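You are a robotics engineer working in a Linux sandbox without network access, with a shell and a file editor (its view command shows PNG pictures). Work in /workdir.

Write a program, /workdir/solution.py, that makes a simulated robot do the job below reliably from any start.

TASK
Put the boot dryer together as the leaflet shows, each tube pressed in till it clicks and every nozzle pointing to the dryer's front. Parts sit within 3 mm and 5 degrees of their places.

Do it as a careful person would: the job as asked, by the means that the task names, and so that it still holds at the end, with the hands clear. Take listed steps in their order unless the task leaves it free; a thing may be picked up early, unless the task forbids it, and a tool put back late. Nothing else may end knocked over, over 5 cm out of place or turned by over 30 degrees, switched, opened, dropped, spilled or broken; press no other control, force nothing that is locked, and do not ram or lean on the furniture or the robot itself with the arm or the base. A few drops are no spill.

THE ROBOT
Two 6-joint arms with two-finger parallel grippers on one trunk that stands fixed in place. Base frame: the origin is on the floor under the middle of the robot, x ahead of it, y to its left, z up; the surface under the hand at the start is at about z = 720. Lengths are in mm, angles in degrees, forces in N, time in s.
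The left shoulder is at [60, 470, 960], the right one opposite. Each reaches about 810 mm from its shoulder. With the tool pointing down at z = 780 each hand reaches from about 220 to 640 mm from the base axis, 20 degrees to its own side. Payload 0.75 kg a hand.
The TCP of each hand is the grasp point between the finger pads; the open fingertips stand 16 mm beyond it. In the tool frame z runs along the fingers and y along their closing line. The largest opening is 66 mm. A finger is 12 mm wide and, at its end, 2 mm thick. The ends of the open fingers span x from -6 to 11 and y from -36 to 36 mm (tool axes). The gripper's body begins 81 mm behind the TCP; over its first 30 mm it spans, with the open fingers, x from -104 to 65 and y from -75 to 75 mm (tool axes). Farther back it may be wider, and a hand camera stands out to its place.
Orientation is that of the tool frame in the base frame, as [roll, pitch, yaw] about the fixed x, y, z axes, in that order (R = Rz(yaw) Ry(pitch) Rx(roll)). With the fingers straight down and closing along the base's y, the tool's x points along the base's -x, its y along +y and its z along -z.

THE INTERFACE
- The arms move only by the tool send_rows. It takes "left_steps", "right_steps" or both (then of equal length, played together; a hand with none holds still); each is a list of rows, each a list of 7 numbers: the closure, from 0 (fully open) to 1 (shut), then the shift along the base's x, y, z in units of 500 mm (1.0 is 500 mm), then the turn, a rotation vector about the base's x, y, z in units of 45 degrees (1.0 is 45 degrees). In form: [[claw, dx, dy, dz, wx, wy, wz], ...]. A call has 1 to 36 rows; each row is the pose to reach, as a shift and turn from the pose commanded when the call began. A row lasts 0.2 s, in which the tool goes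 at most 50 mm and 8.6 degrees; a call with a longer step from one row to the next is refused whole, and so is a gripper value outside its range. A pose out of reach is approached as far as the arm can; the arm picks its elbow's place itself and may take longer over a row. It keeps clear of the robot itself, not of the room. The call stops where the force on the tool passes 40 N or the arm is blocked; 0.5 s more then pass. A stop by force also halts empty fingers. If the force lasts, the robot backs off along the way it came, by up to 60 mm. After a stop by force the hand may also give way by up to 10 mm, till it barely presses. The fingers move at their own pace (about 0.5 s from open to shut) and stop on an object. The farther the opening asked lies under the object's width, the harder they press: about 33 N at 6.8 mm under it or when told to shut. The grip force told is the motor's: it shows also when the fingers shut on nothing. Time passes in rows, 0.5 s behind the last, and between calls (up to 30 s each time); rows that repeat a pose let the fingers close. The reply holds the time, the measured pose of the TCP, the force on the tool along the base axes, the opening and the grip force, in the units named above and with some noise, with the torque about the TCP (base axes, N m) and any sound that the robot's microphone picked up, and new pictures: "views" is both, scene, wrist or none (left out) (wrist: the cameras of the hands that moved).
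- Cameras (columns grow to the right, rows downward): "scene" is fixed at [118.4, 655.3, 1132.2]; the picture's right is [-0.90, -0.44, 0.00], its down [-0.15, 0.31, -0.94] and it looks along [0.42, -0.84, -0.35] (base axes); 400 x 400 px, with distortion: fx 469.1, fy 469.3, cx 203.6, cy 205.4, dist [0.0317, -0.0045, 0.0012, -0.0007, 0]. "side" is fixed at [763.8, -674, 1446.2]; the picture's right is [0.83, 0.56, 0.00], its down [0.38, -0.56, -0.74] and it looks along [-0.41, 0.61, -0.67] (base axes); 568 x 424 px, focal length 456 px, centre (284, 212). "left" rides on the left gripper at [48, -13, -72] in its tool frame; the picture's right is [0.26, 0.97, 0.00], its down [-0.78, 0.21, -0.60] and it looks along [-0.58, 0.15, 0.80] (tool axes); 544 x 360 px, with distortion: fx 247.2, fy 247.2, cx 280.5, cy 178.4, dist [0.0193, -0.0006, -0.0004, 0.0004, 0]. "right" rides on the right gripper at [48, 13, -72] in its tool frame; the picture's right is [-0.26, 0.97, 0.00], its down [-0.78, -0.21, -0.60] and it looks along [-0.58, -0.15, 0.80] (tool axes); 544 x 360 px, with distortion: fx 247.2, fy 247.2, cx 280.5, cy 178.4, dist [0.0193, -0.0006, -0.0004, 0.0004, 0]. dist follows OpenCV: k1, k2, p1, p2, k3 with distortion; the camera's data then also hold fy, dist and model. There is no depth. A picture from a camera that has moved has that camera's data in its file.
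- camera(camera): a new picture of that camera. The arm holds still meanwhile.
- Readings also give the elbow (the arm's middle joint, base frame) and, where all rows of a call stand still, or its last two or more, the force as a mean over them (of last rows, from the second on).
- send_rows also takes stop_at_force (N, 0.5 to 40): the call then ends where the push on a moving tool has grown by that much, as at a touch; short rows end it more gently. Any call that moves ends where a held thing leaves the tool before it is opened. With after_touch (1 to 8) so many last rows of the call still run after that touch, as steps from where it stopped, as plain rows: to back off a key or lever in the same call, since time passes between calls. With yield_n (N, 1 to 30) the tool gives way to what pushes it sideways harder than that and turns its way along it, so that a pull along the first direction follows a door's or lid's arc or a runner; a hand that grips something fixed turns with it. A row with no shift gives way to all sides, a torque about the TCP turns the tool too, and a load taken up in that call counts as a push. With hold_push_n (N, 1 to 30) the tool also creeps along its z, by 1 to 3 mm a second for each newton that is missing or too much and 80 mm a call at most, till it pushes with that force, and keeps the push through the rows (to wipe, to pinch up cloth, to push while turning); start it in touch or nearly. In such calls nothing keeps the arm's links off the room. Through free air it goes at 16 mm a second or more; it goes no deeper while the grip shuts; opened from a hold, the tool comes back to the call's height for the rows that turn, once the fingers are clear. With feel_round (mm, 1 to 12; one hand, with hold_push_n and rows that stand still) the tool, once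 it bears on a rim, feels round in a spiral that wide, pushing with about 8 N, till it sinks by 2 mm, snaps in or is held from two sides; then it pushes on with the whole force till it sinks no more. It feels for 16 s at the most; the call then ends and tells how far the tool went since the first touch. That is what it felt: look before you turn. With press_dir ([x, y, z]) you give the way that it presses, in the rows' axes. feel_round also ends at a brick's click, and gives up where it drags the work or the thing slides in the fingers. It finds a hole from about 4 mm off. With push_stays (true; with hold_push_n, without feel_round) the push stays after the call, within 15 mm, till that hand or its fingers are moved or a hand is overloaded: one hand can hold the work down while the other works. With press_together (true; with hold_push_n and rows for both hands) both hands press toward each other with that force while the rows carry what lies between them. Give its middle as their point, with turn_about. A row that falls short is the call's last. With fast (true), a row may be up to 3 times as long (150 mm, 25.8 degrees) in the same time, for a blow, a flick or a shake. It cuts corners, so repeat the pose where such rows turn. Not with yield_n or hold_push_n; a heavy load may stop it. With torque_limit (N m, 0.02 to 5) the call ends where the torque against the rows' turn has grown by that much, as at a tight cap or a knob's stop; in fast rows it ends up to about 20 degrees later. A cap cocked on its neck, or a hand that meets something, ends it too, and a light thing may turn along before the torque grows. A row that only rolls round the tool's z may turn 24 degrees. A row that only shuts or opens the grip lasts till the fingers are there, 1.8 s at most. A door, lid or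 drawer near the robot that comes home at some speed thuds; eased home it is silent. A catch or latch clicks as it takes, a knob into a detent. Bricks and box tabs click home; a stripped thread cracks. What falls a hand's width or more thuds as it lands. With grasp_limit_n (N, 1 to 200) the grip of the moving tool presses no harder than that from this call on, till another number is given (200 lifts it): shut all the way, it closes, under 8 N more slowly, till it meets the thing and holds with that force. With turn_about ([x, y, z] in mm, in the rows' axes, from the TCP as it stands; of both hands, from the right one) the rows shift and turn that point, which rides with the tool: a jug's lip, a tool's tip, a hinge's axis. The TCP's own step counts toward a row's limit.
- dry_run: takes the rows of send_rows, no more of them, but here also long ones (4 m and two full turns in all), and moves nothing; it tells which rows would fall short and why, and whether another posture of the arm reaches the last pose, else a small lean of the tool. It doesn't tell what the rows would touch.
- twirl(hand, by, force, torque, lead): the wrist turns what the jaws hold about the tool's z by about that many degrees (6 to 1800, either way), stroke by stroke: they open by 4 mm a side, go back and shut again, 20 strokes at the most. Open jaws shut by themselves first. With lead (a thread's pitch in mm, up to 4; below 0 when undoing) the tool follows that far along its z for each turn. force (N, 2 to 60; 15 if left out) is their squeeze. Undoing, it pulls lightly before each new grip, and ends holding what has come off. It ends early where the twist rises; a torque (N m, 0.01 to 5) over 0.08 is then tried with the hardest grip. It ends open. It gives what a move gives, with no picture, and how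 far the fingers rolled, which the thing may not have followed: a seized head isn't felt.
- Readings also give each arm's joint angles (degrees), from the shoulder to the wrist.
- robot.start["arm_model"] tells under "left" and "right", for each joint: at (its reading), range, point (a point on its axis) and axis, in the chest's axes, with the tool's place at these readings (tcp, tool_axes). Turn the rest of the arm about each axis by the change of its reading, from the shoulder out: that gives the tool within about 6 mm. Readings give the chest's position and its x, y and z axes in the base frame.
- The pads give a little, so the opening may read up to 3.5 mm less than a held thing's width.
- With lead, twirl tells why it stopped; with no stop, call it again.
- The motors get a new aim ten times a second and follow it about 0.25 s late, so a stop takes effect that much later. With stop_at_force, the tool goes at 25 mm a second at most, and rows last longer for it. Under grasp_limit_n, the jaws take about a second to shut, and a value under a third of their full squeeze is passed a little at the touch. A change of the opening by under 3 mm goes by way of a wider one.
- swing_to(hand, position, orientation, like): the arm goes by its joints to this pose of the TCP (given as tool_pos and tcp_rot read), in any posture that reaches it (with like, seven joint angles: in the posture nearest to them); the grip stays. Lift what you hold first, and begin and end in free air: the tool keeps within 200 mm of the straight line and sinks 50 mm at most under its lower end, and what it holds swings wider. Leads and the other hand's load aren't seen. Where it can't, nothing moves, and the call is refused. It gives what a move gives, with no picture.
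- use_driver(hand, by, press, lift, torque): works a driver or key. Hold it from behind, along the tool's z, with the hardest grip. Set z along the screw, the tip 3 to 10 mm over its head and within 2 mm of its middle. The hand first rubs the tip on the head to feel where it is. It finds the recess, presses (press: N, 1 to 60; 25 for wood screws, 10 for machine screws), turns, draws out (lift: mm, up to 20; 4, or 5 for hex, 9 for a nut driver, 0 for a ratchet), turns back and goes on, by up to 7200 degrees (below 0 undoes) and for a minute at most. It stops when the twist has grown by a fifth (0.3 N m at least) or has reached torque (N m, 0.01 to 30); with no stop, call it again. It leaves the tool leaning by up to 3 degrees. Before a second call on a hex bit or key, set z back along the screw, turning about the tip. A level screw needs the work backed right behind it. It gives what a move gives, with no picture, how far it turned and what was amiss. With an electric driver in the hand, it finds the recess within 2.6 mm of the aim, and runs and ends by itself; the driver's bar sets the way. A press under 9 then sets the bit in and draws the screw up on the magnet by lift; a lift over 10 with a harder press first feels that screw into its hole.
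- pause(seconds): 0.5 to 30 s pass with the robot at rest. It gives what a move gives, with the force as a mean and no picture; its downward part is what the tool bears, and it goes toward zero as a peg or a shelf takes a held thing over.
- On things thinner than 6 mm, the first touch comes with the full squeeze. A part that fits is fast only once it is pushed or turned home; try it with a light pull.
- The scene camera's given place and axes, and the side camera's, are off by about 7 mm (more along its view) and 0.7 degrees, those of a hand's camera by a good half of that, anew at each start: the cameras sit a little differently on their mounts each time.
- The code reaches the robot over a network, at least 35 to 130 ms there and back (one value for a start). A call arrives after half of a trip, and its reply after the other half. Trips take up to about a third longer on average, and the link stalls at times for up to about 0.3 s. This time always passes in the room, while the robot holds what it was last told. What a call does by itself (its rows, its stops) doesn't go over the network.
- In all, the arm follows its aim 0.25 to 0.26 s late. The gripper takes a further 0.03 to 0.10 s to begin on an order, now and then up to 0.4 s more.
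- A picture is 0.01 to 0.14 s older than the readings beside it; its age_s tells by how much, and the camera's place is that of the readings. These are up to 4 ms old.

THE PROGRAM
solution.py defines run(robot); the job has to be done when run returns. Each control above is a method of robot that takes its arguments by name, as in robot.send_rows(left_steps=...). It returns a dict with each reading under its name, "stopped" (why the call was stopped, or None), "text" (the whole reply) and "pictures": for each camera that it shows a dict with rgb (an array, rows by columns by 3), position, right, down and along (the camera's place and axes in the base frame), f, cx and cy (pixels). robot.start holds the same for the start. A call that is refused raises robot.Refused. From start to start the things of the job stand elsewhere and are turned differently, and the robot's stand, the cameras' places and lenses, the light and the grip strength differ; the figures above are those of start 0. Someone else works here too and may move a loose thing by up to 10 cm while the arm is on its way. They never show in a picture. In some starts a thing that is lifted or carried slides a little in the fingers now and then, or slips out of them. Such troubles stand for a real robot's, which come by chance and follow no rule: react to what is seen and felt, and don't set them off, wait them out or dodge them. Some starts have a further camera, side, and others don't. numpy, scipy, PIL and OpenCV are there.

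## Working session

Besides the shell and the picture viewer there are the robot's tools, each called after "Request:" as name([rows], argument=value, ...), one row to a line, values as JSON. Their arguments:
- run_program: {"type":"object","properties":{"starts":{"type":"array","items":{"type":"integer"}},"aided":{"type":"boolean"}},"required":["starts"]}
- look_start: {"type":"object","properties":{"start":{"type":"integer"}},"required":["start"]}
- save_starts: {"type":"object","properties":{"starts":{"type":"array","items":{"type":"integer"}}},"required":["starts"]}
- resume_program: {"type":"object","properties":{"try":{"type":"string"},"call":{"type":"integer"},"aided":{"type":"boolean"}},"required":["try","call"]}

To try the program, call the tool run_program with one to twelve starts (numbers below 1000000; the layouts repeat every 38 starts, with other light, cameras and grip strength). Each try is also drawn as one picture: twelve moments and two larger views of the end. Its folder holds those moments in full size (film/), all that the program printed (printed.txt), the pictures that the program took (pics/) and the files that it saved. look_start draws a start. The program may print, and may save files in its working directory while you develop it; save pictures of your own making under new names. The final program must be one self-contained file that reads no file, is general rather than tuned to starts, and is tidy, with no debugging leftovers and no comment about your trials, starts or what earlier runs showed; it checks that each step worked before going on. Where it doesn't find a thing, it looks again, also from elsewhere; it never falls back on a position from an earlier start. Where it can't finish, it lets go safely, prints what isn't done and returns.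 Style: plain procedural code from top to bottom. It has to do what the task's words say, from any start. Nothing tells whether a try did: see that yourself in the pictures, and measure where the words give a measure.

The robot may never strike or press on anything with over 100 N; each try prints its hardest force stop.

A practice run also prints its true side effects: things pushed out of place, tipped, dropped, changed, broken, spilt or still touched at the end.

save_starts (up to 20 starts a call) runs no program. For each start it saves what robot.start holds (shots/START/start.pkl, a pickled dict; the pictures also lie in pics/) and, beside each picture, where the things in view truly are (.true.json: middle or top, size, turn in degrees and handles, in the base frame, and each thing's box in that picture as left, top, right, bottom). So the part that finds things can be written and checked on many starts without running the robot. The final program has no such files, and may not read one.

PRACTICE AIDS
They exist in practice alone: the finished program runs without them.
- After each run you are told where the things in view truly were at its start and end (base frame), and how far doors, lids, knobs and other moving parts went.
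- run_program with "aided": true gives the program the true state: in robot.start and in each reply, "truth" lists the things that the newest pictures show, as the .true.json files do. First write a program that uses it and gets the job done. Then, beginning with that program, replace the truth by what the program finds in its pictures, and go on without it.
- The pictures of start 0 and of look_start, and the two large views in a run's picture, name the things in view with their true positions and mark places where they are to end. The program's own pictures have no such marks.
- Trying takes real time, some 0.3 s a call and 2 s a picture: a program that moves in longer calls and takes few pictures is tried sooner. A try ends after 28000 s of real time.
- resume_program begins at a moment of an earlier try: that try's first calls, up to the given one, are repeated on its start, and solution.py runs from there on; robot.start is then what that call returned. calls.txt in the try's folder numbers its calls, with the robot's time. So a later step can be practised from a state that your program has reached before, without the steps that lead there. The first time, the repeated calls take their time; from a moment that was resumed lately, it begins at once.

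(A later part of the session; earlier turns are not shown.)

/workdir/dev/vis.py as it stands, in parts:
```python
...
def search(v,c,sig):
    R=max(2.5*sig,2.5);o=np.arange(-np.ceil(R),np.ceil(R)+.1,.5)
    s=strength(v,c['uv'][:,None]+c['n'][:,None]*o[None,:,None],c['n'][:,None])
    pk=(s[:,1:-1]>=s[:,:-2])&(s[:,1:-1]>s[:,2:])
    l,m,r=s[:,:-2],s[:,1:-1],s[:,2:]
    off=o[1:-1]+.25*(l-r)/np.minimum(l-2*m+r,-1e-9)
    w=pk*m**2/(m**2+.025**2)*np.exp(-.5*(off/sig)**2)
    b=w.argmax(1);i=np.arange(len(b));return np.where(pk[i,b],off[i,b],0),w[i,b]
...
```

```bash
cd /workdir; cat src/g_find.py
```

```text
# ---------------------------------------------------------------- finding the board and the parts

TABLE_HEIGHT = 720
MESH["board and base"] = join([MESH["board"], MESH["base"]])
LYING = {"long": [about_y(90)], "short": [about_y(90)],
         "orange": [about((1, 0, 0), 90), about((1, 0, 0), -90), about_y(-65)],
         "teal": [about((1, 0, 0), 90), about((1, 0, 0), -90), about_y(-73)]}
SPOTS = [(0, 270, -75), (0, 270, -15), (0, -270, 75), (0, -270, 15), (-120, 130, -40), (-120, -130, 40), (0, 0, 0),
         (-130, 330, -40), (-130, -330, 40), (90, 130, -20), (90, -130, 20), (0, 430, 0), (0, -430, 0)]     # x, y, azimuth


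def shift_scores(view, kind, pose, shifts, blur, count=70):
    """How well a thing's outline lies on a picture's edges, for each of many shifts of its pose."""
    pose = view["camera"] @ pose
    line = outline(view, MESH[kind], pose, 4.0)
    line = subset(line, ~hidden_by(line["at"] + 0.4 * line["out"], MESH[kind], pose))
    some = subset(line, slice(None, None, len(line["at"]) // count + 1))
    points = some["at"] + (shifts @ view["camera"][:3, :3].T)[:, None]
    return edge_scores(view, points, some["along"], blur) / max(len(some["at"]), 1)


def fit_pose(views, kind, pose, doubt, others=()):
    """Fits one thing to pictures whose cameras are known. Returns its pose and each picture's match and size."""
    start, prior = pose, inv(doubt)
    for reach in (4, 3, 2, 1.5, 1.2, 1):
        known, pull, quality = prior.copy(), -prior @ untwist(inv(start) @ pose), []
        for view in views:
            seen = view["camera"] @ pose
            line, = seen_outlines(view, [(kind, seen)], [(thing["kind"], view["camera"] @ thing["pose"]) for thing in others])
            offset, weight = match_edges(view, line, reach)
            motion = pixel_motion(view, line, seen)
            known += (motion.T * weight * EDGE_WEIGHT) @ motion
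            pull += (motion.T * weight * EDGE_WEIGHT) @ offset
            quality.append((weight.sum(), len(weight)))
        pose = pose @ twist(np.linalg.solve(known, pull))
    return pose, np.array(quality)


def board_in(picture):
    """The board's pose in the robot's frame as one picture shows it, and how well it matches there."""
    view = dict(make_view(picture), camera=inv(camera_pose(picture)))
    shifts = grid(np.arange(-70, 71, 7), np.arange(-70, 71, 7), [0])
    guesses = [frame(about_z(yaw), (x, y, TABLE_HEIGHT + MAT_OVER_TABLE))
               for x, y, yaw in grid((330, 470, 610), (-210, -70, 70, 210), np.arange(-30, 31, 3))]
    scores = np.array([shift_scores(view, "board and base", pose, shifts, 3, 250) for pose in guesses])
    fits = [fit_pose([view], "board and base", shifted(guesses[k], shifts[scores[k].argmax()]), spread(12, 12, 8, 1, 1, 2))
            for k in np.argsort(-scores.max(1))[:5]]
    pose, ((matched, count),) = max(fits, key=lambda fit: fit[1][0, 0] / (fit[1][0, 1] + 100))
    return pose, matched / (count + 100)


def find_board():
    """Finds the board with one camera after another, then again with the hands raised; returns whether it did."""
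    pictures = NOW["reply"]["pictures"]
    for swivel in (None, 30, 55):
        if swivel:
            for hand in SIDE:
                follow(hand, [np.r_[read_joints(hand)[0], PARKED[1:]], PARKED])
            follow("right", [PARKED + (swivel, 15, 0, 0, -15, 0)])
            pictures = {name: note(NOW["robot"].camera(camera=name))["pictures"][name] for name in pictures}
        for name in [name for name in ("side", "scene", "right", "left") if name in pictures]:
            pose, match = board_in(pictures[name])
            if match > 0.45:
                NOW["stand"] = inv(frame(about_z(heading(pose[:3, 0])), (*pose[:2, 3], TABLE_HEIGHT + MAT_OVER_TABLE)))
                return True
    return False


def colour_share(view, kind, points):
    """How many of these points (..., points, 3) show a nozzle's colour; tubes and base have none to go by."""
    if kind not in NOZZLE_BEND:
        return np.ones(points.shape[:-2])
    if kind not in view["maps"]:
        red, green, blue = np.moveaxis(view["level"], -1, 0)
        shown = {"orange": (red - green > 0.33) & (green - blue > 0.3),
                 "teal": (green - red > 0.35) & (np.abs(green - blue) < 0.25)}[kind]
        view["maps"][kind] = cv2.morphologyEx(shown.astype(np.uint8), cv2.MORPH_CLOSE, np.ones((19, 19)))   # fills in the shine
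    return view["maps"][kind][pixel_index(view, project(view, place(view["camera"], points)))].mean(-1)


def floor_height(points):
    on_mat = (np.abs(points[:, :2] - MAT_MIDDLE) < np.add(MAT_HALF, 5)).all(1)
    on_base = (np.abs(place(inv(THINGS[1]["pose"]), points)[:, :2]) < BASE_HALF).all(1) & (THINGS[1]["state"] != "lost")
    return np.where(on_base, BASE_TOP, np.where(on_mat, 0, -MAT_OVER_TABLE))


def seated_guesses(kind):
    """Pairs of a pose and shifts of it, for the places that are made for a thing: pegs, sockets, holders, tubes."""
    poses = [seat_pose(seat) for seat in SEATS if seat["kind"] == kind and seat["on"]]
    if kind in NOZZLE_BEND:
        poses += [seat_pose(seat) for seat in spare_seats(kind)]
        poses = [pose @ frame(about_z(yaw)) for pose in poses for yaw in range(0, 360, 15)]
    else:
        poses += [frame(at=(*at, 0)) for at in PEGS] if kind in TUBE_LENGTH else [np.eye(4)]
    return [(pose, np.zeros((1, 3))) for pose in poses]


def loose_guesses(kind, views):
    """Pairs of a pose and shifts of it, for every way in which a thing may stand or lie where these pictures look."""
    if kind == "base":
        shifts = grid(np.arange(-60, 61, 5), np.arange(-60, 61, 5), [0])
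        return [(frame(about_z(yaw), (x, y, 0)), shifts) for x, y, yaw in grid((-60, 60), (-60, 60), np.arange(-45, 46, 3))]
    yaws = range(0, 360, 15 if kind in NOZZLE_BEND else 8)
    turns = [about_z(yaw) @ lying for lying in LYING[kind] for yaw in yaws]
    turns += [about_z(yaw) for yaw in (yaws if kind in NOZZLE_BEND else [0])]
    guesses = []
    for cell in grid(np.arange(-200, 141, 110), np.arange(-440, 441, 110), [0]):
        spots = cell + grid(np.arange(-55, 55, 5), np.arange(-55, 55, 5), [0.0])
        spots[:, 2] = floor_height(spots)
        middles = spots[:, None] + [20 * UP, 40 * UP]
        spots = spots[np.sum([colour_share(view, kind, middles) * in_sight(view, place(view["camera"], spots + 20 * UP))
                              for view in views], axis=0) > 0]
        for rotation in turns if len(spots) else []:
            middle, low = rotation @ SECTIONS[kind][:, 0].mean(0), (MESH[kind]["points"] @ rotation[2]).min()
            guesses.append((frame(rotation, spots.mean(0) - [*middle[:2], low]), spots - spots.mean(0)))
    return guesses


def propped_guesses(kind, poses, count, tumble, reach):
    """Pairs of a pose and shifts of it for a thing that may lean on something, with its lowest point on the floor or a holder.

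    They are drawn round the given poses: turned by up to tumble degrees and shifted by up to reach mm.
    """
    middle, steps, guesses = core_of(kind).mean(0), np.linspace(-reach, reach, 11), []
    for k, vector in enumerate(Rotation.random(count, 0).as_rotvec(degrees=True) * tumble / 180):
        pose = poses[k % len(poses)] @ frame(turn(vector), middle) @ frame(at=-middle)
        points, shifts = place(pose, MESH[kind]["points"]), grid(steps, steps, (0, HOLDER_TOP))
        lowest = points[points[:, 2].argmin()]
        guesses.append((pose, shifts + np.outer(floor_height(lowest + shifts) - lowest[2], UP)))
    return guesses


def unexplained(view):
    """The view without the edges that belong to known things."""
    free = np.ones(view["sight"].shape, np.uint8)
    for line in seen_outlines(view, [(thing["kind"], view["camera"] @ thing["pose"]) for thing in known_things()]):
        free[pixel_index(view, project(view, line["at"]))] = 0
    return dict(view, maps={}, sight=view["sight"] * cv2.erode(free, np.ones((5, 5))))


def core_of(kind):
    """Points along the middle of a thing."""
    return SECTIONS[kind][1::2, 0] if kind in SECTIONS else np.zeros((1, 3))


def stands_free(kind, pose):
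    solids = [solid for thing in known_things()[1:] for solid in solids_of(thing)]
    return kind == "base" or gaps(pose[None], np.c_[core_of(kind), np.full(len(core_of(kind)), 8)], solids)[0] > 0


def ranked_poses(masked, kind, guesses, blur=2):
    """Each guess with the shift that suits the pictures best, the most promising first."""
    ranked = []
    for pose, shifts in guesses:
        points, scores = place(pose, core_of(kind)) + shifts[:, None], np.zeros(len(shifts))
        for view in [view for view in masked if in_sight(view, place(view["camera"], points.reshape(-1, 3))).any()]:
            scores += shift_scores(view, kind, pose, shifts, blur) + 0.5 * colour_share(view, kind, points) * (kind in NOZZLE_BEND)
        ranked.append((scores.max(), shifted(pose, shifts[scores.argmax()])))
    return [pose for _, pose in sorted(ranked, key=lambda pair: -pair[0])]


def fit_poses(views, kind, poses, apart):
    """Fits the first poses, no more than three within so many mm of each other; returns each one's match, kind and pose."""
    core, finds = core_of(kind), []
    for pose in poses[:80]:
        near = sum(norm(place(pose, core).mean(0) - place(other, core).mean(0)) < apart for _, _, other in finds)
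        if near < 3 and len(finds) < 8 and stands_free(kind, pose):
            pose, quality = fit_pose(views, kind, pose, loose_doubt(kind, 4), known_things())
            colour = max(colour_share(view, kind, place(pose, core)) for view in views)
            finds.append((quality[:, 0].sum() / (quality[:, 1].sum() + 15) * min(1, 2 * colour), kind, pose))
    return finds


def loose_doubt(kind, size):
    """The uncertainty of a thing's pose that is known to about so many mm; the base stays flat on the mat."""
    return size ** 2 * (spread(1, 1, 0.05, 0.025, 0.025, 0.4) if kind == "base" else spread(1, 1, 0.6, 1, 1, 2))


def lost_things(*kinds):
    return [thing for thing in THINGS if thing["state"] == "lost" and (thing["kind"] in kinds or not kinds)]


def take_finds(finds):
    """Takes the good finds for lost things, the surest first."""
    for match, kind, pose in sorted(finds, key=lambda find: -find[0] * (1.15 if find[1] == "long" else 1)):
        if match > 0.5 and lost_things(kind) and stands_free(kind, pose):
            found = lost_things(kind)[0]
            set_pose(found, pose)
            found.update(state="loose", doubt=loose_doubt(kind, 1.5))


def find_lost(views, anywhere):
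    """Seeks the lost things in these pictures, in their usual places or anywhere; returns the finds too weak to take."""
    weak = []
    for group in (["base"], NOZZLE_BEND, TUBE_LENGTH):
        masked, finds = [unexplained(view) for view in views] if lost_things(*group) else [], []
        for kind in [kind for kind in group if lost_things(kind)]:
            guesses = loose_guesses(kind, views) if anywhere else seated_guesses(kind)
            finds += fit_poses(views, kind, ranked_poses(masked, kind, guesses), 40)
        take_finds(finds)
        weak += [(match, kind, pose) for match, kind, pose in finds if match > 0.25 and lost_things(kind) and stands_free(kind, pose)]
    return weak


def find_propped(views, kind, pose):
    """Seeks a part in these pictures near a pose, however it is turned."""
    masked = [unexplained(view) for view in views]
    poses = ranked_poses(masked, kind, propped_guesses(kind, [pose], 1200, 180, 25), 4)
    poses = ranked_poses(masked, kind, propped_guesses(kind, poses[:30], 750, 22, 10))
    take_finds(fit_poses(views, kind, poses, 3))


def look_over(spot, azimuth, distance=330):
    """Takes a picture of a point from above, with whichever hand does that best; returns the view or None."""
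    options = []
    for hand, tilt in [(hand, tilt) for hand in SIDE for tilt in (0, 15, 30, 45)]:
        tools = pointing(YAWS, tilt, spot) @ frame(at=distance * about_y(-20)[:, 2] * -1 + (-45, 0, 78))
        costs = pose_costs(hand, tools, room_solids(), load=ARMS[hand]["holds"]) + tilt / 15 + np.abs(wrapped(YAWS - azimuth)) / 30
        options.append((costs.min() + 2 * (spot[1] * SIDE[hand] > 0) + 20 * bool(ARMS[hand]["holds"]), hand, tools[costs.argmin()]))
    cost, hand, tool = min(options, key=lambda option: option[0])
    return look(hand) if np.isfinite(cost) and travel(hand, tool) else None


def two_sides(x, y):
    """A spot with two azimuths, to look at it from two sides."""
    azimuth = heading((x, y, 0) - place(NOW["stand"], shoulder("left" if y > 0 else "right")))
    return [(x, y, azimuth - 45), (x, y, azimuth + 45)]


def views_of(spots, distance=330):
    return [view for x, y, azimuth in spots for view in [look_over(np.array([x, y, 30.0]), azimuth, distance)] if view]


def survey(spots, least):
    """Looks over one spot after another till nothing is lost, and returns whether that is so.

    Each search goes by the last so many pictures. What may be a lost part gets a closer look.
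    """
    views, checked = [], []
    for spot in spots:
        views += views_of([spot])
        if len(views) < least:
            continue
        find_lost(views[-4:], anywhere=False)
        for _, kind, pose in sorted(find_lost(views[-least:], anywhere=True), key=lambda find: -find[0]):
            middle = place(pose, core_of(kind)).mean(0)
            if kind != "base" and all(norm(middle - other) > 25 for other in checked):
                checked.append(middle)
                find_propped(views[-1:] + views_of(two_sides(*middle[:2]), 270), kind, pose)
                break
        if not lost_things():
            return True
    return False


def seek_lost():
    """Looks for what is lost, first round the place where it was last seen."""
    x, y, _ = lost_things()[0]["pose"][:3, 3]
    return survey(two_sides(x, y) + sorted(SPOTS, key=lambda spot: np.hypot(spot[0] - x, spot[1] - y)), 2)
```

```bash
cd /workdir; cat src/h_job.py
```

```text
# ---------------------------------------------------------------- checking

PADS = np.array([3.0, 0, 6])        # the point between the finger pads, in the tool's frame

def is_there(view, thing):
    """Whether a standing thing matches the picture just taken, if need be after fitting it anew."""
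    for size in (3, 8):
        if thing["count"] > 50 and thing["match"] < 0.55:
            refit(view, thing, doubt=loose_doubt(thing["kind"], size))
    return thing["count"] <= 50 or thing["match"] > FAIR_MATCH


def holding(hand):
    return 30 < read_opening(hand) < 43 and ARMS[hand]["claw"] == 1


def load_pose(hand):
    return true_tool(hand) @ ARMS[hand]["holds"]["grip"]


def load_height(hand, seat):
    return offset_from(seat, load_pose(hand))[2]


def has_slid(part, grip):
    return np.abs(difference(part["grip"], grip)).max() > 5


def likeliest_grip(view, kind, grip, turns):
    """The pose in the hand that suits the picture best, for a part that has slid and made one of these turns."""
    view = dict(view, camera=view["mount"])
    grips = frame(turn(turns), PADS) @ frame(at=-PADS) @ grip
    shifts = grid(np.arange(-12, 13, 2), [0], np.arange(-12, 13, 2)) - 6 * view["tool"][2, :3] * (1, 0, 1)
    scores = np.array([shift_scores(view, kind, grip, shifts, 3, 150) for grip in grips])
    fits = [fit_pose([view], kind, shifted(grips[k], shifts[scores[k].argmax()]), spread(2, 2, 2, 2, 2, 3))
            for k in np.argsort(-scores.max(1))[:12]]
    return max(fits, key=lambda fit: fit[1][0, 0] / (fit[1][0, 1] + 20))[0]


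def check_load(hand, freedom):
    """Sees how the held part lies in the fingers now. Returns the view, or None if the part has left the hand."""
    if not holding(hand):
        return None
    part = ARMS[hand]["holds"]
    part["doubt"] = part["doubt"] + spread(0.7, 0.7, 1, 1, 1, 1) * freedom ** 2
    grip, view = part["grip"], look(hand)
    twists = np.random.default_rng(0).normal(size=(160, 3)) * np.linspace(0, 1, 160)[:, None] ** 0.5 * 7
    swings = np.outer(np.arange(-150, 151, 6), (0, 1, 0))
    for turns, enough in ((twists, max(0.66, part["best"] - 0.08)), (swings, FAIR_MATCH), (-twists, 0.55)):
        if part["match"] < enough:
            refit(view, part, grip=likeliest_grip(view, part["kind"], grip, turns), doubt=spread(*[1] * 6))
    part["best"] = part["match"]
    return view if holding(hand) else None


def steady(seat, part):
    """Takes a part to stand as its seat holds it: home, upright and in the middle."""
    part.update(pose=seat_pose(seat) @ frame(about_z(yaw_in(seat, part["pose"]))), state="fast",
                doubt=spread(0.3, 0.3, 0.6, 0.15, 0.15, 2))


def doubt_base(size):
    """Allows for the base having slid by about so many mm, with the parts that are fitted on it."""
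    THINGS[1]["doubt"] = THINGS[1]["doubt"] + loose_doubt("base", size)
    for seat in SEATS:
        if seat["part"]:
            steady(seat, seat["part"])


def sits_right(seat, part, within):
    """Whether a part is home in its seat and, if it is a nozzle, points to the front within so many degrees."""
    pose = part["pose"]
    home = sits_in(seat, pose) and offset_from(seat, pose)[2] < 2 and lean(pose) < 3.5
    return part["state"] == "fast" and (part["kind"] in TUBE_LENGTH or home and abs(yaw_in(seat, pose)) < within)


def inspect_dryer():
    """Looks at the dryer from two sides. What neither picture shows is lost, and a seat that isn't right is open again."""
    things = [THINGS[1]] + [part for part in THINGS if part["state"] == "fast"]
    verdicts = [[] for _ in things]
    doubt_base(2)
    for azimuth in (-40, 40):
        view = look_over(place(THINGS[1]["pose"], 150 * UP), azimuth, 280)
        for thing, verdict in zip(things, verdicts):
            verdict += [is_there(view, thing)] if view and thing["count"] > 50 else []
    for thing, verdict in zip(things, verdicts):
        if verdict and not any(verdict) and THINGS[1]["state"] != "lost":
            thing["state"] = "lost"
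    for seat in SEATS:
        if seat["part"] and not sits_right(seat, seat["part"], 3.5):
            seat["part"] = None


# ---------------------------------------------------------------- taking a part and setting it in


def grasp(plan):
    """Closes the hand on the part, watching it on the way in; returns whether the hand holds it."""
    hand, part = plan["hand"], plan["part"]
    if not travel(hand, backed(part["pose"] @ plan["tool"], STAND_OFF)):
        return False
    for back, within in ((STAND_OFF, 6), (STAND_OFF / 2, 4), (0, 2.5)):
        reached = settle(hand, backed(part["pose"] @ plan["tool"], back), within)
        if not is_there(look(hand), part):
            part["state"] = "lost"
        if not reached or part["state"] == "lost":
            go_straight(hand, backed(true_tool(hand), STAND_OFF - back), 0.6)
            return False
    settle(hand, part["pose"] @ plan["tool"], 2.5)
    set_claw(hand, 1)
    part.update(grip=inv(true_tool(hand)) @ part["pose"], state="held", best=0)
    ARMS[hand]["holds"] = part
    return check_load(hand, 2) is not None


def lift(hand):
    """Draws the held part straight up out of its seat; returns whether the hand still holds it."""
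    clear = load_pose(hand)[2, 3] + RAISE - 5
    for _ in range(3):
        missing = clear - load_pose(hand)[2, 3]
        if missing > 12:
            go_straight(hand, shifted(true_tool(hand), missing * UP), 0.3)
            if not check_load(hand, 1.5):
                return False
    return True


def let_go(hand, seat=None):
    """Opens the hand, backs it off and sees where the part stands; the seat is given if the part is home in its goal."""
    part = ARMS[hand]["holds"]
    part.update(pose=load_pose(hand), state="loose" if read_opening(hand) > 30 else "lost", doubt=loose_doubt(part["kind"], 2))
    if seat and part["state"] == "loose":
        steady(seat, part)
    ARMS[hand]["holds"] = None
    set_claw(hand, 0)
    if not go_straight(hand, backed(true_tool(hand), STAND_OFF), 0.6):
        go_straight(hand, shifted(true_tool(hand), RAISE * UP), 0.6)
    if part["state"] != "lost" and not is_there(look(hand), part):
        part["state"] = "lost"


def tool_over(hand, seat, yaw, height):
    """The tool's pose that holds the part upright, with this yaw, so high over its place on the seat."""
    return seat_pose(seat) @ frame(about_z(yaw), height * UP) @ inv(ARMS[hand]["holds"]["grip"])


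def hover(hand, seat, yaw):
    """Brings the held part's foot down to just over the seat's rim, by sight; returns whether it is there."""
    part = ARMS[hand]["holds"]
    planned = part["grip"]
    if not travel(hand, tool_over(hand, seat, yaw, RAISE)):
        return False
    for heights in ([], [22], [16, 12]):
        for height in heights:
            if not go_straight(hand, tool_over(hand, seat, yaw, seat["depth"] + height), 0.5):
                return False
        view = check_load(hand, 0.5 if heights else 1.5)
        if view is None or part["match"] < FAIR_MATCH or has_slid(part, planned):
            return False
        if seat["on"] is not THINGS[0] and not (is_there(view, THINGS[1]) and is_there(view, seat["on"])) and not part["inspected"]:
            part["inspected"] = True
            go_straight(hand, shifted(true_tool(hand), RAISE * UP), 0.6)
            inspect_dryer()
            return False
    return True


def ease_off(hand):
    """Takes the press off in small steps, so that the hand neither lifts the part nor sinks when it opens."""
    low = read_tool(hand)[2, 3]
    for _ in range(15):
        if NOW["reply"][hand + "_force"][2] < 3.5 or read_tool(hand)[2, 3] > low + 0.8:
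            break
        send(hand, [np.r_[2.5 * UP, 0, 0, 0]] * 2)


def lower(hand, seat, yaw, press=6):
    """Lowers the held part in small steps till it clicks or goes no deeper, and returns whether it did either.

    Over the rim each step corrects its aim. The lag is how far the part has stayed behind the steps:
    the soft joints press the harder the greater it is.
    """
    clicks, lag, floor = NOW["clicks"], 0, min(load_height(hand, seat), 0) - 6
    for _ in range(60):
        height = load_height(hand, seat)
        firm = NOW["clicks"] > clicks or lag > (14 if seat["clicks"] and height < 8 else press)
        if firm or height < floor or not holding(hand):
            break
        touching = height < seat["depth"] - 2 or lag > 3
        went = go_straight(hand, shifted(true_tool(hand), -3 * UP) if touching else tool_over(hand, seat, yaw, height - 3))
        lag = max(lag + 2 - (height - load_height(hand, seat)), 0)
        if not went:
            break
    ease_off(hand)
    return firm


def insert(hand, seat, yaw):
    """Presses the held part into its seat; returns whether it is home.

    Where it binds, the hand lines it up anew. Where it lands on the rim, the hand aims again and at last feels for the hole.
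    """
    clicks = NOW["clicks"]
    for attempt in range(5):
        firm = lower(hand, seat, yaw, 6 + attempt)
        doubt_base(1.5)
        if seat["clicks"] and NOW["clicks"] > clicks:
            return True
        if not check_load(hand, 1.5):
            return False
        height = load_height(hand, seat)
        if height < 3 and (firm or not seat["clicks"]):
            return True
        if attempt >= 2 and height > 8:
            send(hand, [np.zeros(6)] * 3, hold_push_n=10, feel_round=4, press_dir=[0, 0, -1])
            ease_off(hand)
            doubt_base(4)
            check_load(hand, 1.5)
        elif height > seat["depth"] - 3:
            go_straight(hand, tool_over(hand, seat, yaw, height + 6), 0.5)
            check_load(hand, 0.5)
        else:
            go_straight(hand, tool_over(hand, seat, yaw, height), 0.5)
    return False


def turn_to(hand, seat, yaw):
    """Turns a nozzle that is held on its tube to this yaw, by sight, and presses it down again."""
    for step in range(10):
        now = yaw_in(seat, load_pose(hand))
        if abs(wrapped(yaw - now)) < 1.2:
            break
        arc = now + np.linspace(0, np.clip(wrapped(yaw - now), -25, 25), 6)[1:]
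        path = true_posture(hand, np.array([tool_over(hand, seat, angle, -1) for angle in arc]))
        if joint_room(path).min() < -3 or not follow(hand, path, 0.5) or not check_load(hand, 1):
            break
    if step:
        lower(hand, seat, yaw)


def set_down(plan):
    """Carries the held part to its goal, or to a spare seat on the way there, and presses it in.

    Returns the seat that its foot is in and whether it is home there.
    """
    hand, part, goal = plan["hand"], plan["part"], plan["seats"][0]
    part["inspected"] = False
    for attempt in range(8):
        if not holding(hand) or (lost_things("base") and not seek_lost()):
            break
        if plan["seats"][0] is goal and (attempt == 5 or goal["on"]["state"] == "lost" or choose_seat(plan) is None):
            seats = spare_seats(part["kind"])
            plan = dict(plan, seats=seats, standing=finishing_costs(part, [goal] + seats)[0][1:])
        choice = choose_seat(plan)
        if choice is None:
            break
        seat, yaw, grip = plan["seats"][choice[0]], YAWS[choice[1]], part["grip"]
        if hover(hand, seat, yaw):
            home = insert(hand, seat, yaw)
            if home and seat is goal and part["kind"] in NOZZLE_BEND:
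                turn_to(hand, seat, yaw)
            if home or sits_in(seat, load_pose(hand)):
                return seat, home
            lift(hand)
        plan["standing"][choice] += 0 if has_slid(part, grip) else 1.5
    return None, False


def lay_down(hand):
    """Lowers the held part onto a free spot of the mat, however it lies in the fingers."""
    part, solids = ARMS[hand]["holds"], room_solids()
    spots = grid(np.arange(-140, 101, 40), np.arange(-330, 331, 55), [0])
    spots = spots[np.argsort(-gaps(frame(at=spots), np.array([[0, 0, 20, 0]]), solids[:5] + solids[7:], 100))[:12]]
    tools = np.vstack([pointing(YAWS, tilt, (0, 0, 0)) for tilt in range(0, 61, 15)])
    heights = place(tools @ part["grip"], MESH[part["kind"]]["points"])[..., 2]
    ways = grid(np.arange(len(spots)), np.arange(len(tools)), (0, 20))
    tools = shifted(tools[ways[:, 1]], spots[ways[:, 0]] + np.outer(ways[:, 2] - heights.min(1)[ways[:, 1]], UP))
    cost = work_costs(hand, tools, solids) + (heights.mean(1) - heights.min(1))[ways[:, 1]] / 10 + ways[:, 2] / 5
    cost += last_resort(gaps(shifted(tools, 30 * UP), part_balls(part["kind"], part["grip"]), solids), 3, ROOMY)
    tool = tools[cost.argmin()]
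    if np.isfinite(cost.min()) and travel(hand, shifted(tool, RAISE * UP)):
        lower(hand, dict(on=THINGS[0], at=(tool @ part["grip"])[:3, 3], depth=np.inf, clicks=False), 0)


def move_part(plan):
    """Takes a part, brings it a step nearer to its goal and lets it go; returns whether it was pressed home there."""
    hand, goal, seat, home = plan["hand"], plan["seats"][0], None, False
    if grasp(plan):
        if plan["in_place"]:
            yaw = yaw_in(goal, load_pose(hand))
            seat, home = goal, insert(hand, goal, yaw)
            if home and goal["kind"] in NOZZLE_BEND:
                turn_to(hand, goal, choose_turn(plan, yaw))
        elif lift(hand):
            seat, home = set_down(plan)
            if seat is None and holding(hand):
                lay_down(hand)
    if ARMS[hand]["holds"]:
        let_go(hand, goal if seat is goal and home else None)
    return seat is goal and home


# ---------------------------------------------------------------- the job


def work_on(seat):
    """Makes one move toward filling a seat; returns False if no part can be brought there."""
    if "socket" in seat:
        seat["on"] = seat["socket"]["part"]
    parts = [part for part in known_things() if part["kind"] == seat["kind"]]
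    parts = [part for part in parts if sits_in(seat, part["pose"])] or [part for part in parts if part["state"] == "loose"]
    plan = min((plan_move(part, seat) for part in parts), key=lambda plan: plan["cost"], default=None)
    if plan is None or not np.isfinite(plan["cost"]):
        return False
    part, home = plan["part"], move_part(plan)
    if part["state"] == "loose" and part["kind"] in NOZZLE_BEND and sits_in(seat, part["pose"]):
        part["state"] = "fast"
    if sits_right(seat, part, 2.2 + 0.15 * seat["tries"]):
        seat["part"] = part
        doubt_base(0)
    part["failures"] += not home
    return True


def open_seats():
    return [seat for seat in SEATS if not seat["part"]]


def assemble():
    """Fills the first open seat again and again, till an inspection finds all of them right or one can't be filled."""
    missing = len(lost_things())
    while open_seats() and open_seats()[0]["tries"] < 10:
        seat = open_seats()[0]
        seat["tries"] += 1
        if len(lost_things()) > missing:
            seek_lost()
        missing = len(lost_things())
        if lost_things("base") or not work_on(seat):
            seat["tries"] += 4
            survey(SPOTS, 4)
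        if not open_seats():
            inspect_dryer()
            if lost_things("base") and seek_lost():
                inspect_dryer()


def begin(robot):
    """Calibrates both hands' cameras, finds the board and the parts; returns whether the board was found."""
    NOW.update(robot=robot, reply=robot.start, clicks=0)
    for hand in SIDE:
        set_up_arm(hand)
        ARMS[hand]["mount"], _ = calibrate_mount(hand, make_view(robot.start["pictures"][hand]))
    if not find_board():
        return False
    THINGS[:] = [dict(kind=kind, pose=np.eye(4), state="lost", failures=0) for kind in ["board", "base", *SECTIONS, *SECTIONS]]
    THINGS[0].update(state="loose", doubt=spread(*[0.001] * 6))
    THINGS[1].update(state="loose", doubt=loose_doubt("base", 0.5))
    set_up_seats()
    survey(SPOTS, 4)
    return True


def set_up_seats():
    SEATS.clear()
    for tube, nozzle in (("long", "orange"), ("short", "teal")):
        empty = dict(depth=SPIGOT, clicks=False, part=None, tries=0)
        sockets = [dict(empty, kind=tube, on=THINGS[1], at=(*at, SOCKET_TOP - SPIGOT), clicks=True) for at in SOCKETS[tube]]
        SEATS.extend(sockets + [dict(empty, kind=nozzle, on=None, at=(0, 0, TUBE_LENGTH[tube] - SPIGOT), socket=socket)
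                                for socket in sockets[::-1]])


def clear_hands():
    """Lays down what a hand still holds and takes both hands away."""
    for hand in SIDE:
        if ARMS[hand]["holds"]:
            if holding(hand) and not any(seat["on"] and sits_in(seat, load_pose(hand)) for seat in SEATS):
                lay_down(hand)
            let_go(hand)
    for hand in SIDE:
        park(hand)


def run(robot):
    if not begin(robot):
        print("Not done: the work board was not found, so nothing was put together.")
        return
    try:
        assemble()
    except robot.Refused as refusal:
        print("The work was broken off, because the robot refused a call:", refusal)
    clear_hands()
    if lost_things("base"):
        print("Not done: the dryer's base was not found.")
    for seat in open_seats():
        side = "left" if seat.get("socket", seat)["at"][1] > 0 else "right"
        print(f"Not done: the {side} {seat['kind']} {'tube' if seat['kind'] in TUBE_LENGTH else 'nozzle'} is not in its place.")
```

```bash
cd /workdir; cat dev/build.sh dev/stub.py; python3 - <<'E'
import ast,re,collections
src=open('dev/core.py').read()
t=ast.parse(src)
defs=[]
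for n in t.body:
    if isinstance(n,ast.FunctionDef): defs.append(n.name)
    elif isinstance(n,ast.Assign):
        for x in n.targets:
            for y in ast.walk(x):
                if isinstance(y,ast.Name) and isinstance(y.ctx,ast.Store): defs.append(y.id)
    elif isinstance(n,(ast.Import,ast.ImportFrom)):
        defs+= [a.asname or a.name for a in n.names]
use=collections.Counter(y.id for y in ast.walk(t) if isinstance(y,ast.Name) and isinstance(y.ctx,ast.Load))
print('unused',[d for d in defs if not use[d]])
print('dups',[d for d,c in collections.Counter(defs).items() if c>1])
for n in t.body:
    if isinstance(n,ast.FunctionDef):
        st={y.id for y in ast.walk(n) if isinstance(y,ast.Name) and isinstance(y.ctx,ast.Store)}|{a.arg for a in n.args.args}
        ld={y.id for y in ast.walk(n) if isinstance(y,ast.Name) and isinstance(y.ctx,ast.Load)}
        u=st-ld-{'_'}
        if u: print(n.name,u)
print(max(len(l) for l in src.splitlines()), sum(len(l)>130 for l in src.splitlines()))
E
for d in runs/020_*; do echo $d $(grep -c '> move_part' $d/dbg.txt) $(grep -c 'lay_down' $d/dbg.txt) $(grep -c 'inspect_dryer' $d/dbg.txt) $(tail -1 $d/calls.txt | cut -c1-60); done
```

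```text
cd /workdir; cat src/*.py > dev/core.py
import sys;sys.path.insert(0,'/workdir/dev')
import core,harness
def run(robot): harness.main(core,robot)
unused ['run']
dups []
138 11
runs/020_start104 0 0 1 426 731.7 s send_rows
runs/020_start108 0 0 1 438 818.6 s send_rows
runs/020_start109 0 0 1 474 878.1 s send_rows
runs/020_start113 0 0 1 430 750.2 s send_rows
runs/020_start69 0 0 1 503 906.9 s send_rows
runs/020_start72 0 0 1 374 698.6 s send_rows
runs/020_start77 0 0 1 461 860.1 s send_rows
runs/020_start84 0 0 1 352 652.2 s send_rows
runs/020_start86 0 0 1 401 756.3 s send_rows
runs/020_start88 0 0 1 399 684.6 s send_rows
runs/020_start92 0 0 1 392 726.4 s send_rows
runs/020_start99 0 0 1 407 754.3 s send_rows
```

```bash
cd /workdir; cat dev/harness.py | head -150; head -60 runs/020_start84/dbg.txt | cut -c1-200
```

```text
"""Dev only: logs every call, picture and step of a run."""
import pickle,time,copy,traceback,numpy as np,cv2,ctypes
cv2.setNumThreads(1)
import scipy.linalg
    for fn in ('scipy_openblas_set_num_threads64_','scipy_openblas_set_num_threads','openblas_set_num_threads'):
        try: getattr(ctypes.CDLL(lib),fn)(1)
        except Exception: pass
LOG=[];W0=time.time()
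T0=time.process_time();np.set_printoptions(suppress=True,linewidth=250,formatter=dict(float=lambda x:f'{x:.1f}'))
def say(*a):
    with open('dbg.txt','a') as f: print(*[round(x,2)+0. if isinstance(x,float) else x for x in a],file=f)
class Spy:
    def __init__(s,robot): s.robot=robot;s.start=robot.start;s.Refused=robot.Refused;s.n=0;s.truth=robot.start.get('truth');s.board=None;s.note()
    def note(s):
        for t in s.truth or []:
            if 'board' in t['name']: s.board=np.array([t['centre'][0]+30,t['centre'][1],731.5])
    def __getattr__(s,name):
        def call(**kw):
            r=getattr(s.robot,name)(**kw);s.n+=1;s.truth=r.get('truth',s.truth);s.note()
            LOG.append((name,kw,{k:v for k,v in r.items() if k not in('pictures','truth','text')}))
            if name=='camera' and 'heard' in r.get('text',''): say('!! camera',r['text'])
            h='left' if 'left_steps' in kw or kw.get('hand')=='left' else 'right'
            if name!='camera' and 't' in r:
                extra=[l for l in r['text'].split('\n') if not l.startswith(('left_','right_','chest','t:')) and 'joints allow' not in l]
                say(f'    #{s.n} mv',h[0],r['t'],len(kw.get(h+'_steps',[])),np.array(r[h+'_tool_pos']),'F',np.array(r[h+'_force']),'w',r[h+'_grip_width'],'q',np.round(np.delete(r[h+'_joint angles'],2)).astype(int),{k:v for k,v in kw.items() if 'steps' not in k} or '',('!! '+str(extra)) if extra else '')
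            return r
        return call
def pose_of(S,t):
    if t['state']!='held': return t['pose']
    h=[h for h in S.SIDE if S.ARMS[h]['holds'] is t][0];return S.true_tool(h)@t['grip']
def err(S,spy,t):
    c=[u for u in spy.truth or [] if t['kind'] in u['name']]
    if not c or spy.board is None or t['kind']=='board': return ''
    P=S.MESH[t['kind']]['points'];pose=pose_of(S,t);m=S.place(pose,(P.min(0)+P.max(0))/2*(1 if t['kind']!='base' else 0)+(0 if t['kind']!='base' else np.array([0,0,37.5])))
    u=min(c,key=lambda u:S.norm(u['centre']-spy.board-m));d=m-(u['centre']-spy.board)
    y=S.wrapped(S.heading(pose[:3,0])-u['yaw']-90)
    return '('+','.join(f'{x:.0f}' for x in d)+(f' y{y:.1f}' if t['kind'] not in S.TUBE_LENGTH else '')+(f" t{S.lean(pose):.0f}/{u['tilt']:.0f}" if u['tilt'] or S.lean(pose)>1 else '')+')'
def overlay(S,view,name):
    arm=S.ARMS[view['hand']];things=S.known_things(view['hand'])
    lines=S.seen_outlines(view,[(t['kind'],view['mount']@t['grip'] if t is arm['holds'] else view['camera']@t['pose']) for t in things])
    s=1.5;im=cv2.resize(view['rgb'][:,:,::-1],None,fx=s,fy=s,interpolation=cv2.INTER_CUBIC)
    for l in lines:
        for p in S.project(view,l['at']): cv2.circle(im,tuple(int(x) for x in np.round((p+.5)*s-.5)),0,(255,0,255),-1)
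    cv2.putText(im,name,(5,530),0,.7,(0,255,0),2);cv2.imwrite(f'ov_{name}.jpg',im,[1,88])
def brief(S,x):
    if isinstance(x,dict):
        if 'pose' in x: return f"{x['kind']}@{x['pose'][:3,3]}"
        if 'depth' in x: return f"seat{S.seat_pose(x)[:3,3]}" if x['on'] else 'seat?'
        if 'tool' in x and 'part' in x:
            T=x['tool'];return f"plan({x['cost']:.1f} {x['hand']} {brief(S,x['part'])} h{T[2,3]:.0f} t{180-S.lean(T):.0f} rel{S.heading(T[:3,2]-T[:3,0]):.0f})"
        return 'view'
    if isinstance(x,(tuple,list)): return '['+' '.join(brief(S,y) for y in x[:2])+']'
    if isinstance(x,np.ndarray) and x.shape==(4,4): return f'{x[:3,3]}y{S.heading(x[:3,0]):.0f}t{S.lean(x):.0f}'
    if isinstance(x,float): return f'{x:.2f}'
    return str(x)
def watch(S,robot):
    spy=Spy(robot);learn=S.learn_from
    def learn2(view):
        h=view['hand'];t0=S.true_tool(h)
        pickle.dump(dict(view={k:v for k,v in view.items() if k not in('level','slopes','maps','sight','holds','rgb')},jpg=cv2.imencode('.png',view['rgb'])[1],THINGS=S.THINGS,SEATS=S.SEATS,ARMS=S.ARMS,stand=S.NOW['stand'],reply={k:v for k,v in S.NOW['reply'].items() if k!='pictures'},board=spy.board,truth=spy.truth),open(f'st_{spy.n:03d}.pkl','wb'))
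        v=learn(view);overlay(S,view,f'{spy.n:03d}')
        say(f'   #{spy.n} look',h[0],'' if v['sure'] else 'UNSURE',S.difference(view['tool'],t0),' '.join(f"{t['kind'][:2]}{'*' if t['state']=='held' else ''}:{t['match']:.2f}/{t['count']}"+(err(S,spy,t) if t['count']>60 else '') for t in S.known_things(h) if t.get('count',0)>15))
        return v
    S.learn_from=learn2
    def wrap(name,before):
        f=getattr(S,name)
        def g(*a,**k):
            args=' '.join(brief(S,x) for x in a if not isinstance(x,(Spy,list)))
            if before: say('>',name,args,'cpu',round(time.process_time()-T0))
            r=f(*a,**k)
            if not before or name in('work_on','survey','turn_to'): say(' <',name,args,'=',brief(S,r),(S.offset_from(a[1],S.load_pose(a[0])) if name in('hover','lower','insert','turn_to') and S.ARMS[a[0]]['holds'] else ''),f"{S.offset_from(a[0],a[1]['pose'])} yaw {S.yaw_in(a[0],a[1]['pose']):.1f} lean {S.lean(a[1]['pose']):.1f}" if name=='sits_right' else '')
            return r
        setattr(S,name,g)
    for n in ('work_on','grasp','set_down','survey','let_go','look_over','lay_down','inspect_dryer','turn_to','find_propped'): wrap(n,True)
    fg=S.fit_poses
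    def fg2(views,kind,poses,apart):
        r=fg(views,kind,poses,apart);say('  finds',kind,len(poses),'cpu',round(time.process_time()-T0),' '.join(f'{m:.2f}{brief(S,p)}' for m,k,p in sorted(r,key=lambda f:-f[0])[:5]));return r
    S.fit_poses=fg2
    for n in ('board_in','choose_seat','choose_turn','hover','lower','insert','sits_right'): wrap(n,False)
    for n in ('travel','go_straight','settle','is_there','clear_way','lift','check_load'):
        def wrap2(n=n,f=getattr(S,n)):
            def g(*a,**k):
                r=f(*a,**k)
                if r is None or (isinstance(r,(bool,np.bool_)) and not r): say(' !! FAILED',n,' '.join(brief(S,x) for x in a))
                return r
            setattr(S,n,g)
        wrap2()
    return spy
def main(S,robot):
    try: S.run(watch(S,robot))
    except Exception: say(traceback.format_exc());raise
    finally: say('END cpu',round(time.process_time()-T0),'wall',round(time.time()-W0));pickle.dump(LOG,open('log.pkl','wb'))
 < board_in view = [[422.2 -83.8 735.6]y0t0 0.63]  
> survey 4 cpu 10
> look_over [0.0 270.0 30.0] -75 330 cpu 10
    #1 mv r 15.9 13 [279.5 -468.4 1131.3] F [5.9 1.5 4.8] w 65.7 q [  0 -35 109   0  90   0]  
    #2 mv l 19.8 16 [408.0 249.9 999.0] F [11.2 -6.7 2.4] w 65.9 q [ 32  12  86   1  84 -48]  
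    #3 mv l 20.8 2 [410.6 250.4 1000.5] F [9.4 -5.2 1.2] w 65.9 q [ 32  11  87   0  82 -48]  
   #4 look l  [4.2 -3.6 -4.4 2.0 0.3 2.5] bo:0.69/235 ba:0.68/313(-0,-0,0 y0.1)
   #4 look l  [-0.2 -0.2 0.1 0.0 -0.0 0.0] bo:0.70/236 ba:0.69/313(-0,-1,0 y0.1)
> look_over [0.0 270.0 30.0] -15 330 cpu 15
    #5 mv l 27.1 12 [355.9 214.1 1004.0] F [9.9 -8.6 1.7] w 65.9 q [41  7 92  0 81 19]  
    #6 mv l 28.2 2 [353.9 212.3 1004.7] F [8.9 -8.7 1.7] w 65.9 q [40  6 93  2 80 19]  
   #7 look l  [-1.1 1.7 0.4 0.1 -0.2 -0.2] bo:0.76/65 ba:0.72/87(-0,-1,0 y0.1)
   #7 look l  [-0.1 0.1 -0.0 -0.0 -0.0 -0.0] bo:0.76/65 ba:0.73/88(-0,-1,0 y0.1)
> look_over [0.0 -270.0 30.0] 75 330 cpu 17
    #8 mv l 35.3 15 [277.5 469.8 1129.6] F [5.4 -0.8 3.6] w 65.9 q [  0 -36 110   0  90  -1]  
    #9 mv r 38.8 14 [400.4 -417.2 993.4] F [-7.0 -1.3 -0.6] w 65.7 q [  8  -1 104   0  78 -61]  
    #10 mv r 39.8 2 [400.6 -413.2 998.6] F [1.3 -0.6 -5.9] w 65.7 q [ 10  -2 104   0  78 -61]  
   #11 look r  [4.8 -6.4 0.5 -3.1 -0.3 -0.5] bo:0.66/371 ba:0.61/235(-0,-1,0 y0.1)
   #11 look r  [-0.2 0.0 -0.2 -0.0 -0.0 0.0] bo:0.66/371 ba:0.61/233(-1,-1,0 y0.1)
> look_over [0.0 -270.0 30.0] 15 330 cpu 21
    #12 mv r 45.9 13 [356.6 -360.4 1004.1] F [9.4 1.8 2.0] w 65.7 q [ 19  -7 109   1  79   8]  
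    #13 mv r 46.9 2 [352.5 -358.9 999.2] F [8.6 3.6 1.6] w 65.7 q [ 19  -8 110   3  77   8]  
   #14 look r  [-0.7 0.4 0.1 -0.2 0.1 0.1] bo:0.58/356 ba:0.69/69(-1,-0,0 y0.1)
   #14 look r  [0.1 0.4 0.2 -0.1 0.0 -0.0] bo:0.58/356 ba:0.71/68(-0,-0,0 y0.1)
  finds orange 144 cpu 28 0.68[-59.8 -319.7 1.4]y60t1 0.67[-59.6 -319.8 1.2]y61t1 0.67[-59.9 -319.5 1.4]y60t1 0.54[54.2 -215.7 0.5]y35t1 0.53[54.4 -215.3 0.4]y36t1
  finds teal 144 cpu 32 0.65[-61.2 -215.6 2.1]y-25t1 0.65[-61.4 -215.6 2.3]y-25t1 0.64[53.3 -319.9 -0.5]y-51t1 0.63[53.3 -319.9 -0.6]y-52t1 0.59[-60.7 -215.0 2.8]y-30t2
  finds long 6 cpu 34 0.78[53.7 317.3 -1.6]y-1t0 0.74[-60.6 212.7 -1.0]y-0t1 0.30[52.9 213.0 0.5]y0t2 0.20[-60.8 316.4 -0.2]y-0t2
  finds short 6 cpu 35 0.74[-60.4 317.1 -0.5]y0t0 0.70[54.2 212.4 -0.4]y-0t1 0.32[-60.3 212.2 -0.5]y-0t3 0.31[53.8 317.2 -0.1]y1t1
 < survey 4 = True  
> work_on seat[41.6 -75.3 57.9] cpu 36
> grasp plan(1.7 right long@[-60.6 212.7 -1.0] h56 t50 rel30) cpu 42
    #15 mv r 74.0 26 [306.7 107.1 939.5] F [-3.7 -12.5 2.0] w 65.7 q [ 77  34  80 -64  36  95]  
   #16 look r  [-14.5 -3.1 -2.5 1.0 0.9 0.7] ba:0.75/56 lo:0.60/101(-1,-1,-0) lo:0.69/111(-0,-1,-0) sh:0.64/51
    #17 mv r 77.2 5 [321.0 97.5 826.7] F [-2.7 -11.9 3.5] w 65.7 q [ 75  47  76 -62  37  91]  
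   #18 look r  [-0.4 -0.2 0.3 0.3 -0.0 0.0] bo:0.81/32 ba:0.60/99(-0,-1,0 y0.0) lo:0.52/59 sh:0.65/72(-1,-1,-0 t1/0) lo:0.52/183(-0,-0,0) sh:0.49/107(-1,-1,1)
   #18 look r  [-0.0 0.1 0.1 0.1 -0.0 -0.0] bo:0.86/32 ba:0.60/99(-0,-1,-0 y0.0) lo:0.54/58 sh:0.66/71(-1,-1,-0 t2/0) lo:0.52/185(0,-0,0) sh:0.49/107(-1,-1,1)
   #18 look r  [-0.0 0.1 0.1 0.1 -0.0 0.0] bo:0.86/32 ba:0.61/99(-0,-1,-0 y0.0) lo:0.54/58 sh:0.66/71(-1,-1,-0 t2/0) lo:0.52/184(0,-0,0) sh:0.49/107(-1,-1,1)
    #19 mv r 82.0 4 [342.0 113.4 803.8] F [-4.6 -12.9 5.7] w 65.7 q [ 73  53  68 -60  37  87]  
   #20 look r  [-0.1 -0.3 0.6 0.1 -0.1 -0.0] bo:0.86/28 ba:0.70/31 lo:0.50/69(-1,-2,0) sh:0.60/74(-1,-1,-0 t1/0) lo:0.53/190(0,-0,-0) sh:0.51/67(-1,-0,1)
   #20 look r  [0.1 -0.0 0.3 0.1 -0.0 -0.0] bo:0.88/28 ba:0.78/31 lo:0.49/72(-1,-2,0) sh:0.61/73(-1,-1,-0 t2/0) lo:0.56/185(1,0,-1) sh:0.53/66(-1,-0,1)
   #20 look r  [0.2 -0.0 0.2 0.1 -0.1 -0.0] bo:0.88/28 ba:0.78/31 lo:0.49/72(-1,-2,0) sh:0.61/76(-1,-1,-0 t2/0) lo:0.57/186(1,0,-1) sh:0.53/65(-1,-0,1)
    #21 mv r 86.7 4 [364.7 125.2 784.1] F [-5.4 -14.0 4.6] w 65.7 q [ 71  59  60 -57  35  82]  
   #22 look r  [0.2 -0.2 0.5 0.0 -0.0 0.0] lo:0.48/72(-2,-2,0) sh:0.63/70(-0,-1,-0 t2/0) lo:0.73/171(0,-0,-0) sh:0.54/53
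    #23 mv r 88.7 3 [364.3 127.4 784.1] F [-4.2 -15.1 4.3] w 36.0 q [ 71  59  60 -56  35  82]  
   #24 look r  [0.2 -0.1 0.6 -0.0 -0.1 0.0] bo:0.91/23 ba:0.66/21 sh:0.64/82(-0,-0,-0 t2/0) lo*:0.72/138(1,-0,-1) sh:0.49/22
    #25 mv r 92.6 9 [364.5 126.6 819.9] F [1.9 3.5 -7.7] w 36.0 q [ 71  55  60 -52  38  76]  
   #26 look r  [0.2 -0.1 -0.1 0.1 -0.0 0.0] bo:0.85/32 ba:0.80/41 lo:0.40/28 sh:0.75/73(-0,0,-1 t3/0) lo*:0.69/137(-0,-0,-0 t1/1) sh:0.46/35
> set_down plan(1.7 right long@[-59.6 214.8 -1.1] h56 t50 rel30) cpu 54
 < choose_seat plan(1.7 right long@[-59.6 214.8 -1.1] h56 t50 rel30) = [0 5]  
 < choose_seat plan(1.7 right long@[-59.6 214.8 -1.1] h56 t50 rel30) = [0 5]  
    #27 mv r 102.9 27 [475.4 -158.6 968.7] F [11.5 4.7 -3.0] w 36.0 q [  22   18  102   70   47 -104]  
   #28 look r  [0.4 -1.5 -0.7 -0.2 -0.2 -0.3] bo:0.85/27 ba:0.48/20 lo:0.72/27 sh:0.56/62(-0,0,-0 t2/0) lo*:0.67/138(-0,1,1 t5/5) sh:0.45/58
    #29 mv r 105.0 4 [467.1 -162.5 902.2] F [1.5 -0.9 3.1] w 36.0 q [  22   23  105   72   45 -110]  
   #30 look r  [-0.3 -0.7 -0.6 0.1 -0.1 -0.1] bo:0.89/46 ba:0.61/175(-0,-1,0 y-0.0) sh:0.58/35 lo*:0.74/136(-1,-1,0 t0/1)
    #31 mv r 107.1 2 [468.0 -162.2 888.7] F [-8.7 -4.5 1.5] w 36.0 q [  22   25  105   73   44 -111]  
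   #32 look r  [-0.3 -0.4 -0.2 0.0 -0.0 -0.0] bo:0.93/46 ba:0.63/204(-0,-0,0 y-0.0) sh:0.64/30 lo*:0.75/135(-1,-1,-0 t1/1)
    #33 mv r 108.8 2 [470.8 -161.5 885.7] F [-8.3 -4.5 2.2] w 36.0 q [  22   26  104   73   44 -112]  
    #34 mv r 109.8 2 [471.5 -160.6 882.3] F [-3.4 -1.5 2.5] w 36.0 q [  22   26  104   74   44 -113]  
   #35 look r  [0.1 -0.1 -0.2 0.1 0.0 -0.0] bo:0.94/46 ba:0.66/209(-0,-0,0 y-0.0) sh:0.62/28 lo*:0.75/136(-1,-1,0)
 < hover right seat[41.6 -75.6 58.0] 50 = True [0.8 0.4 30.2] 
```

```bash
cd /workdir; python3 - <<'E'
import re,glob
for d in sorted(glob.glob('runs/020_*')):
    L=open(d+'/dbg.txt').read().splitlines()
    last={}
    for l in L:
        m=re.match(r'\s+#(\d+) look',l)
        if m: last[int(m.group(1))]=l
    held=[]
    uns=0
    errs=[]
    for n,l in last.items():
        uns+='UNSURE' in l
        m=re.search(r'(\w\w)\*:([\d.]+)/(\d+)(\([^)]*\))?',l)
        if m: held.append((float(m.group(2)),n,m.group(1),int(m.group(3)),m.group(4)))
    held.sort()
    print(d,len(last),'unsure',uns,'grasps',sum('> grasp' in l for l in L),held[:3])
    print('    ',[l.strip()[:150] for l in L if '!!' in l and 'snap' not in l][:5])
E
```

```text
runs/020_start104 113 unsure 0 grasps 9 [(0.33, 160, 'or', 370, '(11,6,-14 y-6.9 t7/0)'), (0.7, 113, 'or', 233, '(0,0,-0 y-0.7 t1/1)'), (0.71, 76, 'lo', 137, '(1,-1,-2 t1/1)')]
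     []
runs/020_start108 117 unsure 0 grasps 10 [(0.28, 157, 'or', 182, '(7,-1,-2 y14.8 t18/1)'), (0.39, 160, 'or', 163, '(5,2,-4 y5.6 t13/0)'), (0.56, 153, 'or', 125, '(1,-1,-2 y4.0 t1/2)')]
     []
runs/020_start109 126 unsure 0 grasps 11 [(0.65, 29, 'lo', 181, '(-0,-1,-0 t4/5)'), (0.66, 263, 'sh', 190, '(-0,0,0 t2/2)'), (0.67, 36, 'lo', 182, '(0,-1,-1 t0/1)')]
     []
runs/020_start113 114 unsure 0 grasps 10 [(0.25, 110, 'or', 272, '(8,16,-2 y-3.2 t9/0)'), (0.53, 140, 'or', 137, '(3,0,-1 y0.7 t8/0)'), (0.61, 193, 'or', 103, '(3,2,-5 y-1.1 t1/0)')]
     []
runs/020_start69 133 unsure 1 grasps 11 [(0.28, 230, 'or', 279, '(-1,12,-13 y3.1 t8/0)'), (0.29, 200, 'or', 391, '(11,7,-13 y-2.6 t7/0)'), (0.61, 335, 'sh', 180, '(0,-1,-0)')]
     []
runs/020_start72 100 unsure 1 grasps 8 [(0.6, 154, 'or', 125, '(1,0,-2 y2.9 t1/0)'), (0.62, 156, 'or', 126, '(1,-0,-1 y0.2 t2/2)'), (0.62, 163, 'or', 126, '(1,1,-1 y-0.4)')]
     []
runs/020_start77 126 unsure 0 grasps 10 [(0.36, 170, 'or', 371, '(9,5,-11 y-5.7 t6/0)'), (0.58, 259, 'sh', 193, '(-0,1,0 t3/3)'), (0.69, 294, 'sh', 200, '(-0,0,0)')]
     []
runs/020_start84 98 unsure 0 grasps 8 [(0.2, 154, 'or', 202, '(10,-2,-14 y-0.6 t4/1)'), (0.27, 148, 'or', 104, '(-2,2,-19 y-2.7 t4/0)'), (0.27, 152, 'or', 344, '(11,-4,-16 y2.8 t5/0)')]
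     []
runs/020_start86 109 unsure 1 grasps 9 [(0.22, 169, 'or', 176, '(1,-4,-21 y17.0 t4/1)'), (0.26, 167, 'or', 165, '(1,-0,-19 y6.9 t4/1)'), (0.27, 158, 'or', 330, '(11,12,-13 y-6.9 t6/0)')]
     []
runs/020_start88 107 unsure 0 grasps 9 [(0.29, 113, 'or', 235, '(-0,-2,4 y-6.1 t12/14)'), (0.3, 157, 'or', 356, '(10,5,-12 y-1.0 t6/0)'), (0.5, 314, 'te', 401, '(1,-1,-1 y5.4 t1/1)')]
     []
runs/020_start92 106 unsure 0 grasps 9 [(0.31, 132, 'or', 383, '(12,-2,-3 y3.5 t30/0)'), (0.33, 269, 'sh', 202, '(0,-0,3 t2/1)'), (0.37, 103, 'or', 205, '(7,8,-2 y8.8 t12/0)')]
     []
runs/020_start99 110 unsure 0 grasps 9 [(0.4, 68, 'lo', 179, '(-0,-2,3 t12/13)'), (0.53, 322, 'te', 412, '(0,-1,-0 y4.6 t0/1)'), (0.66, 247, 'sh', 170, '(0,-1,-0 t1/1)')]
     []
```

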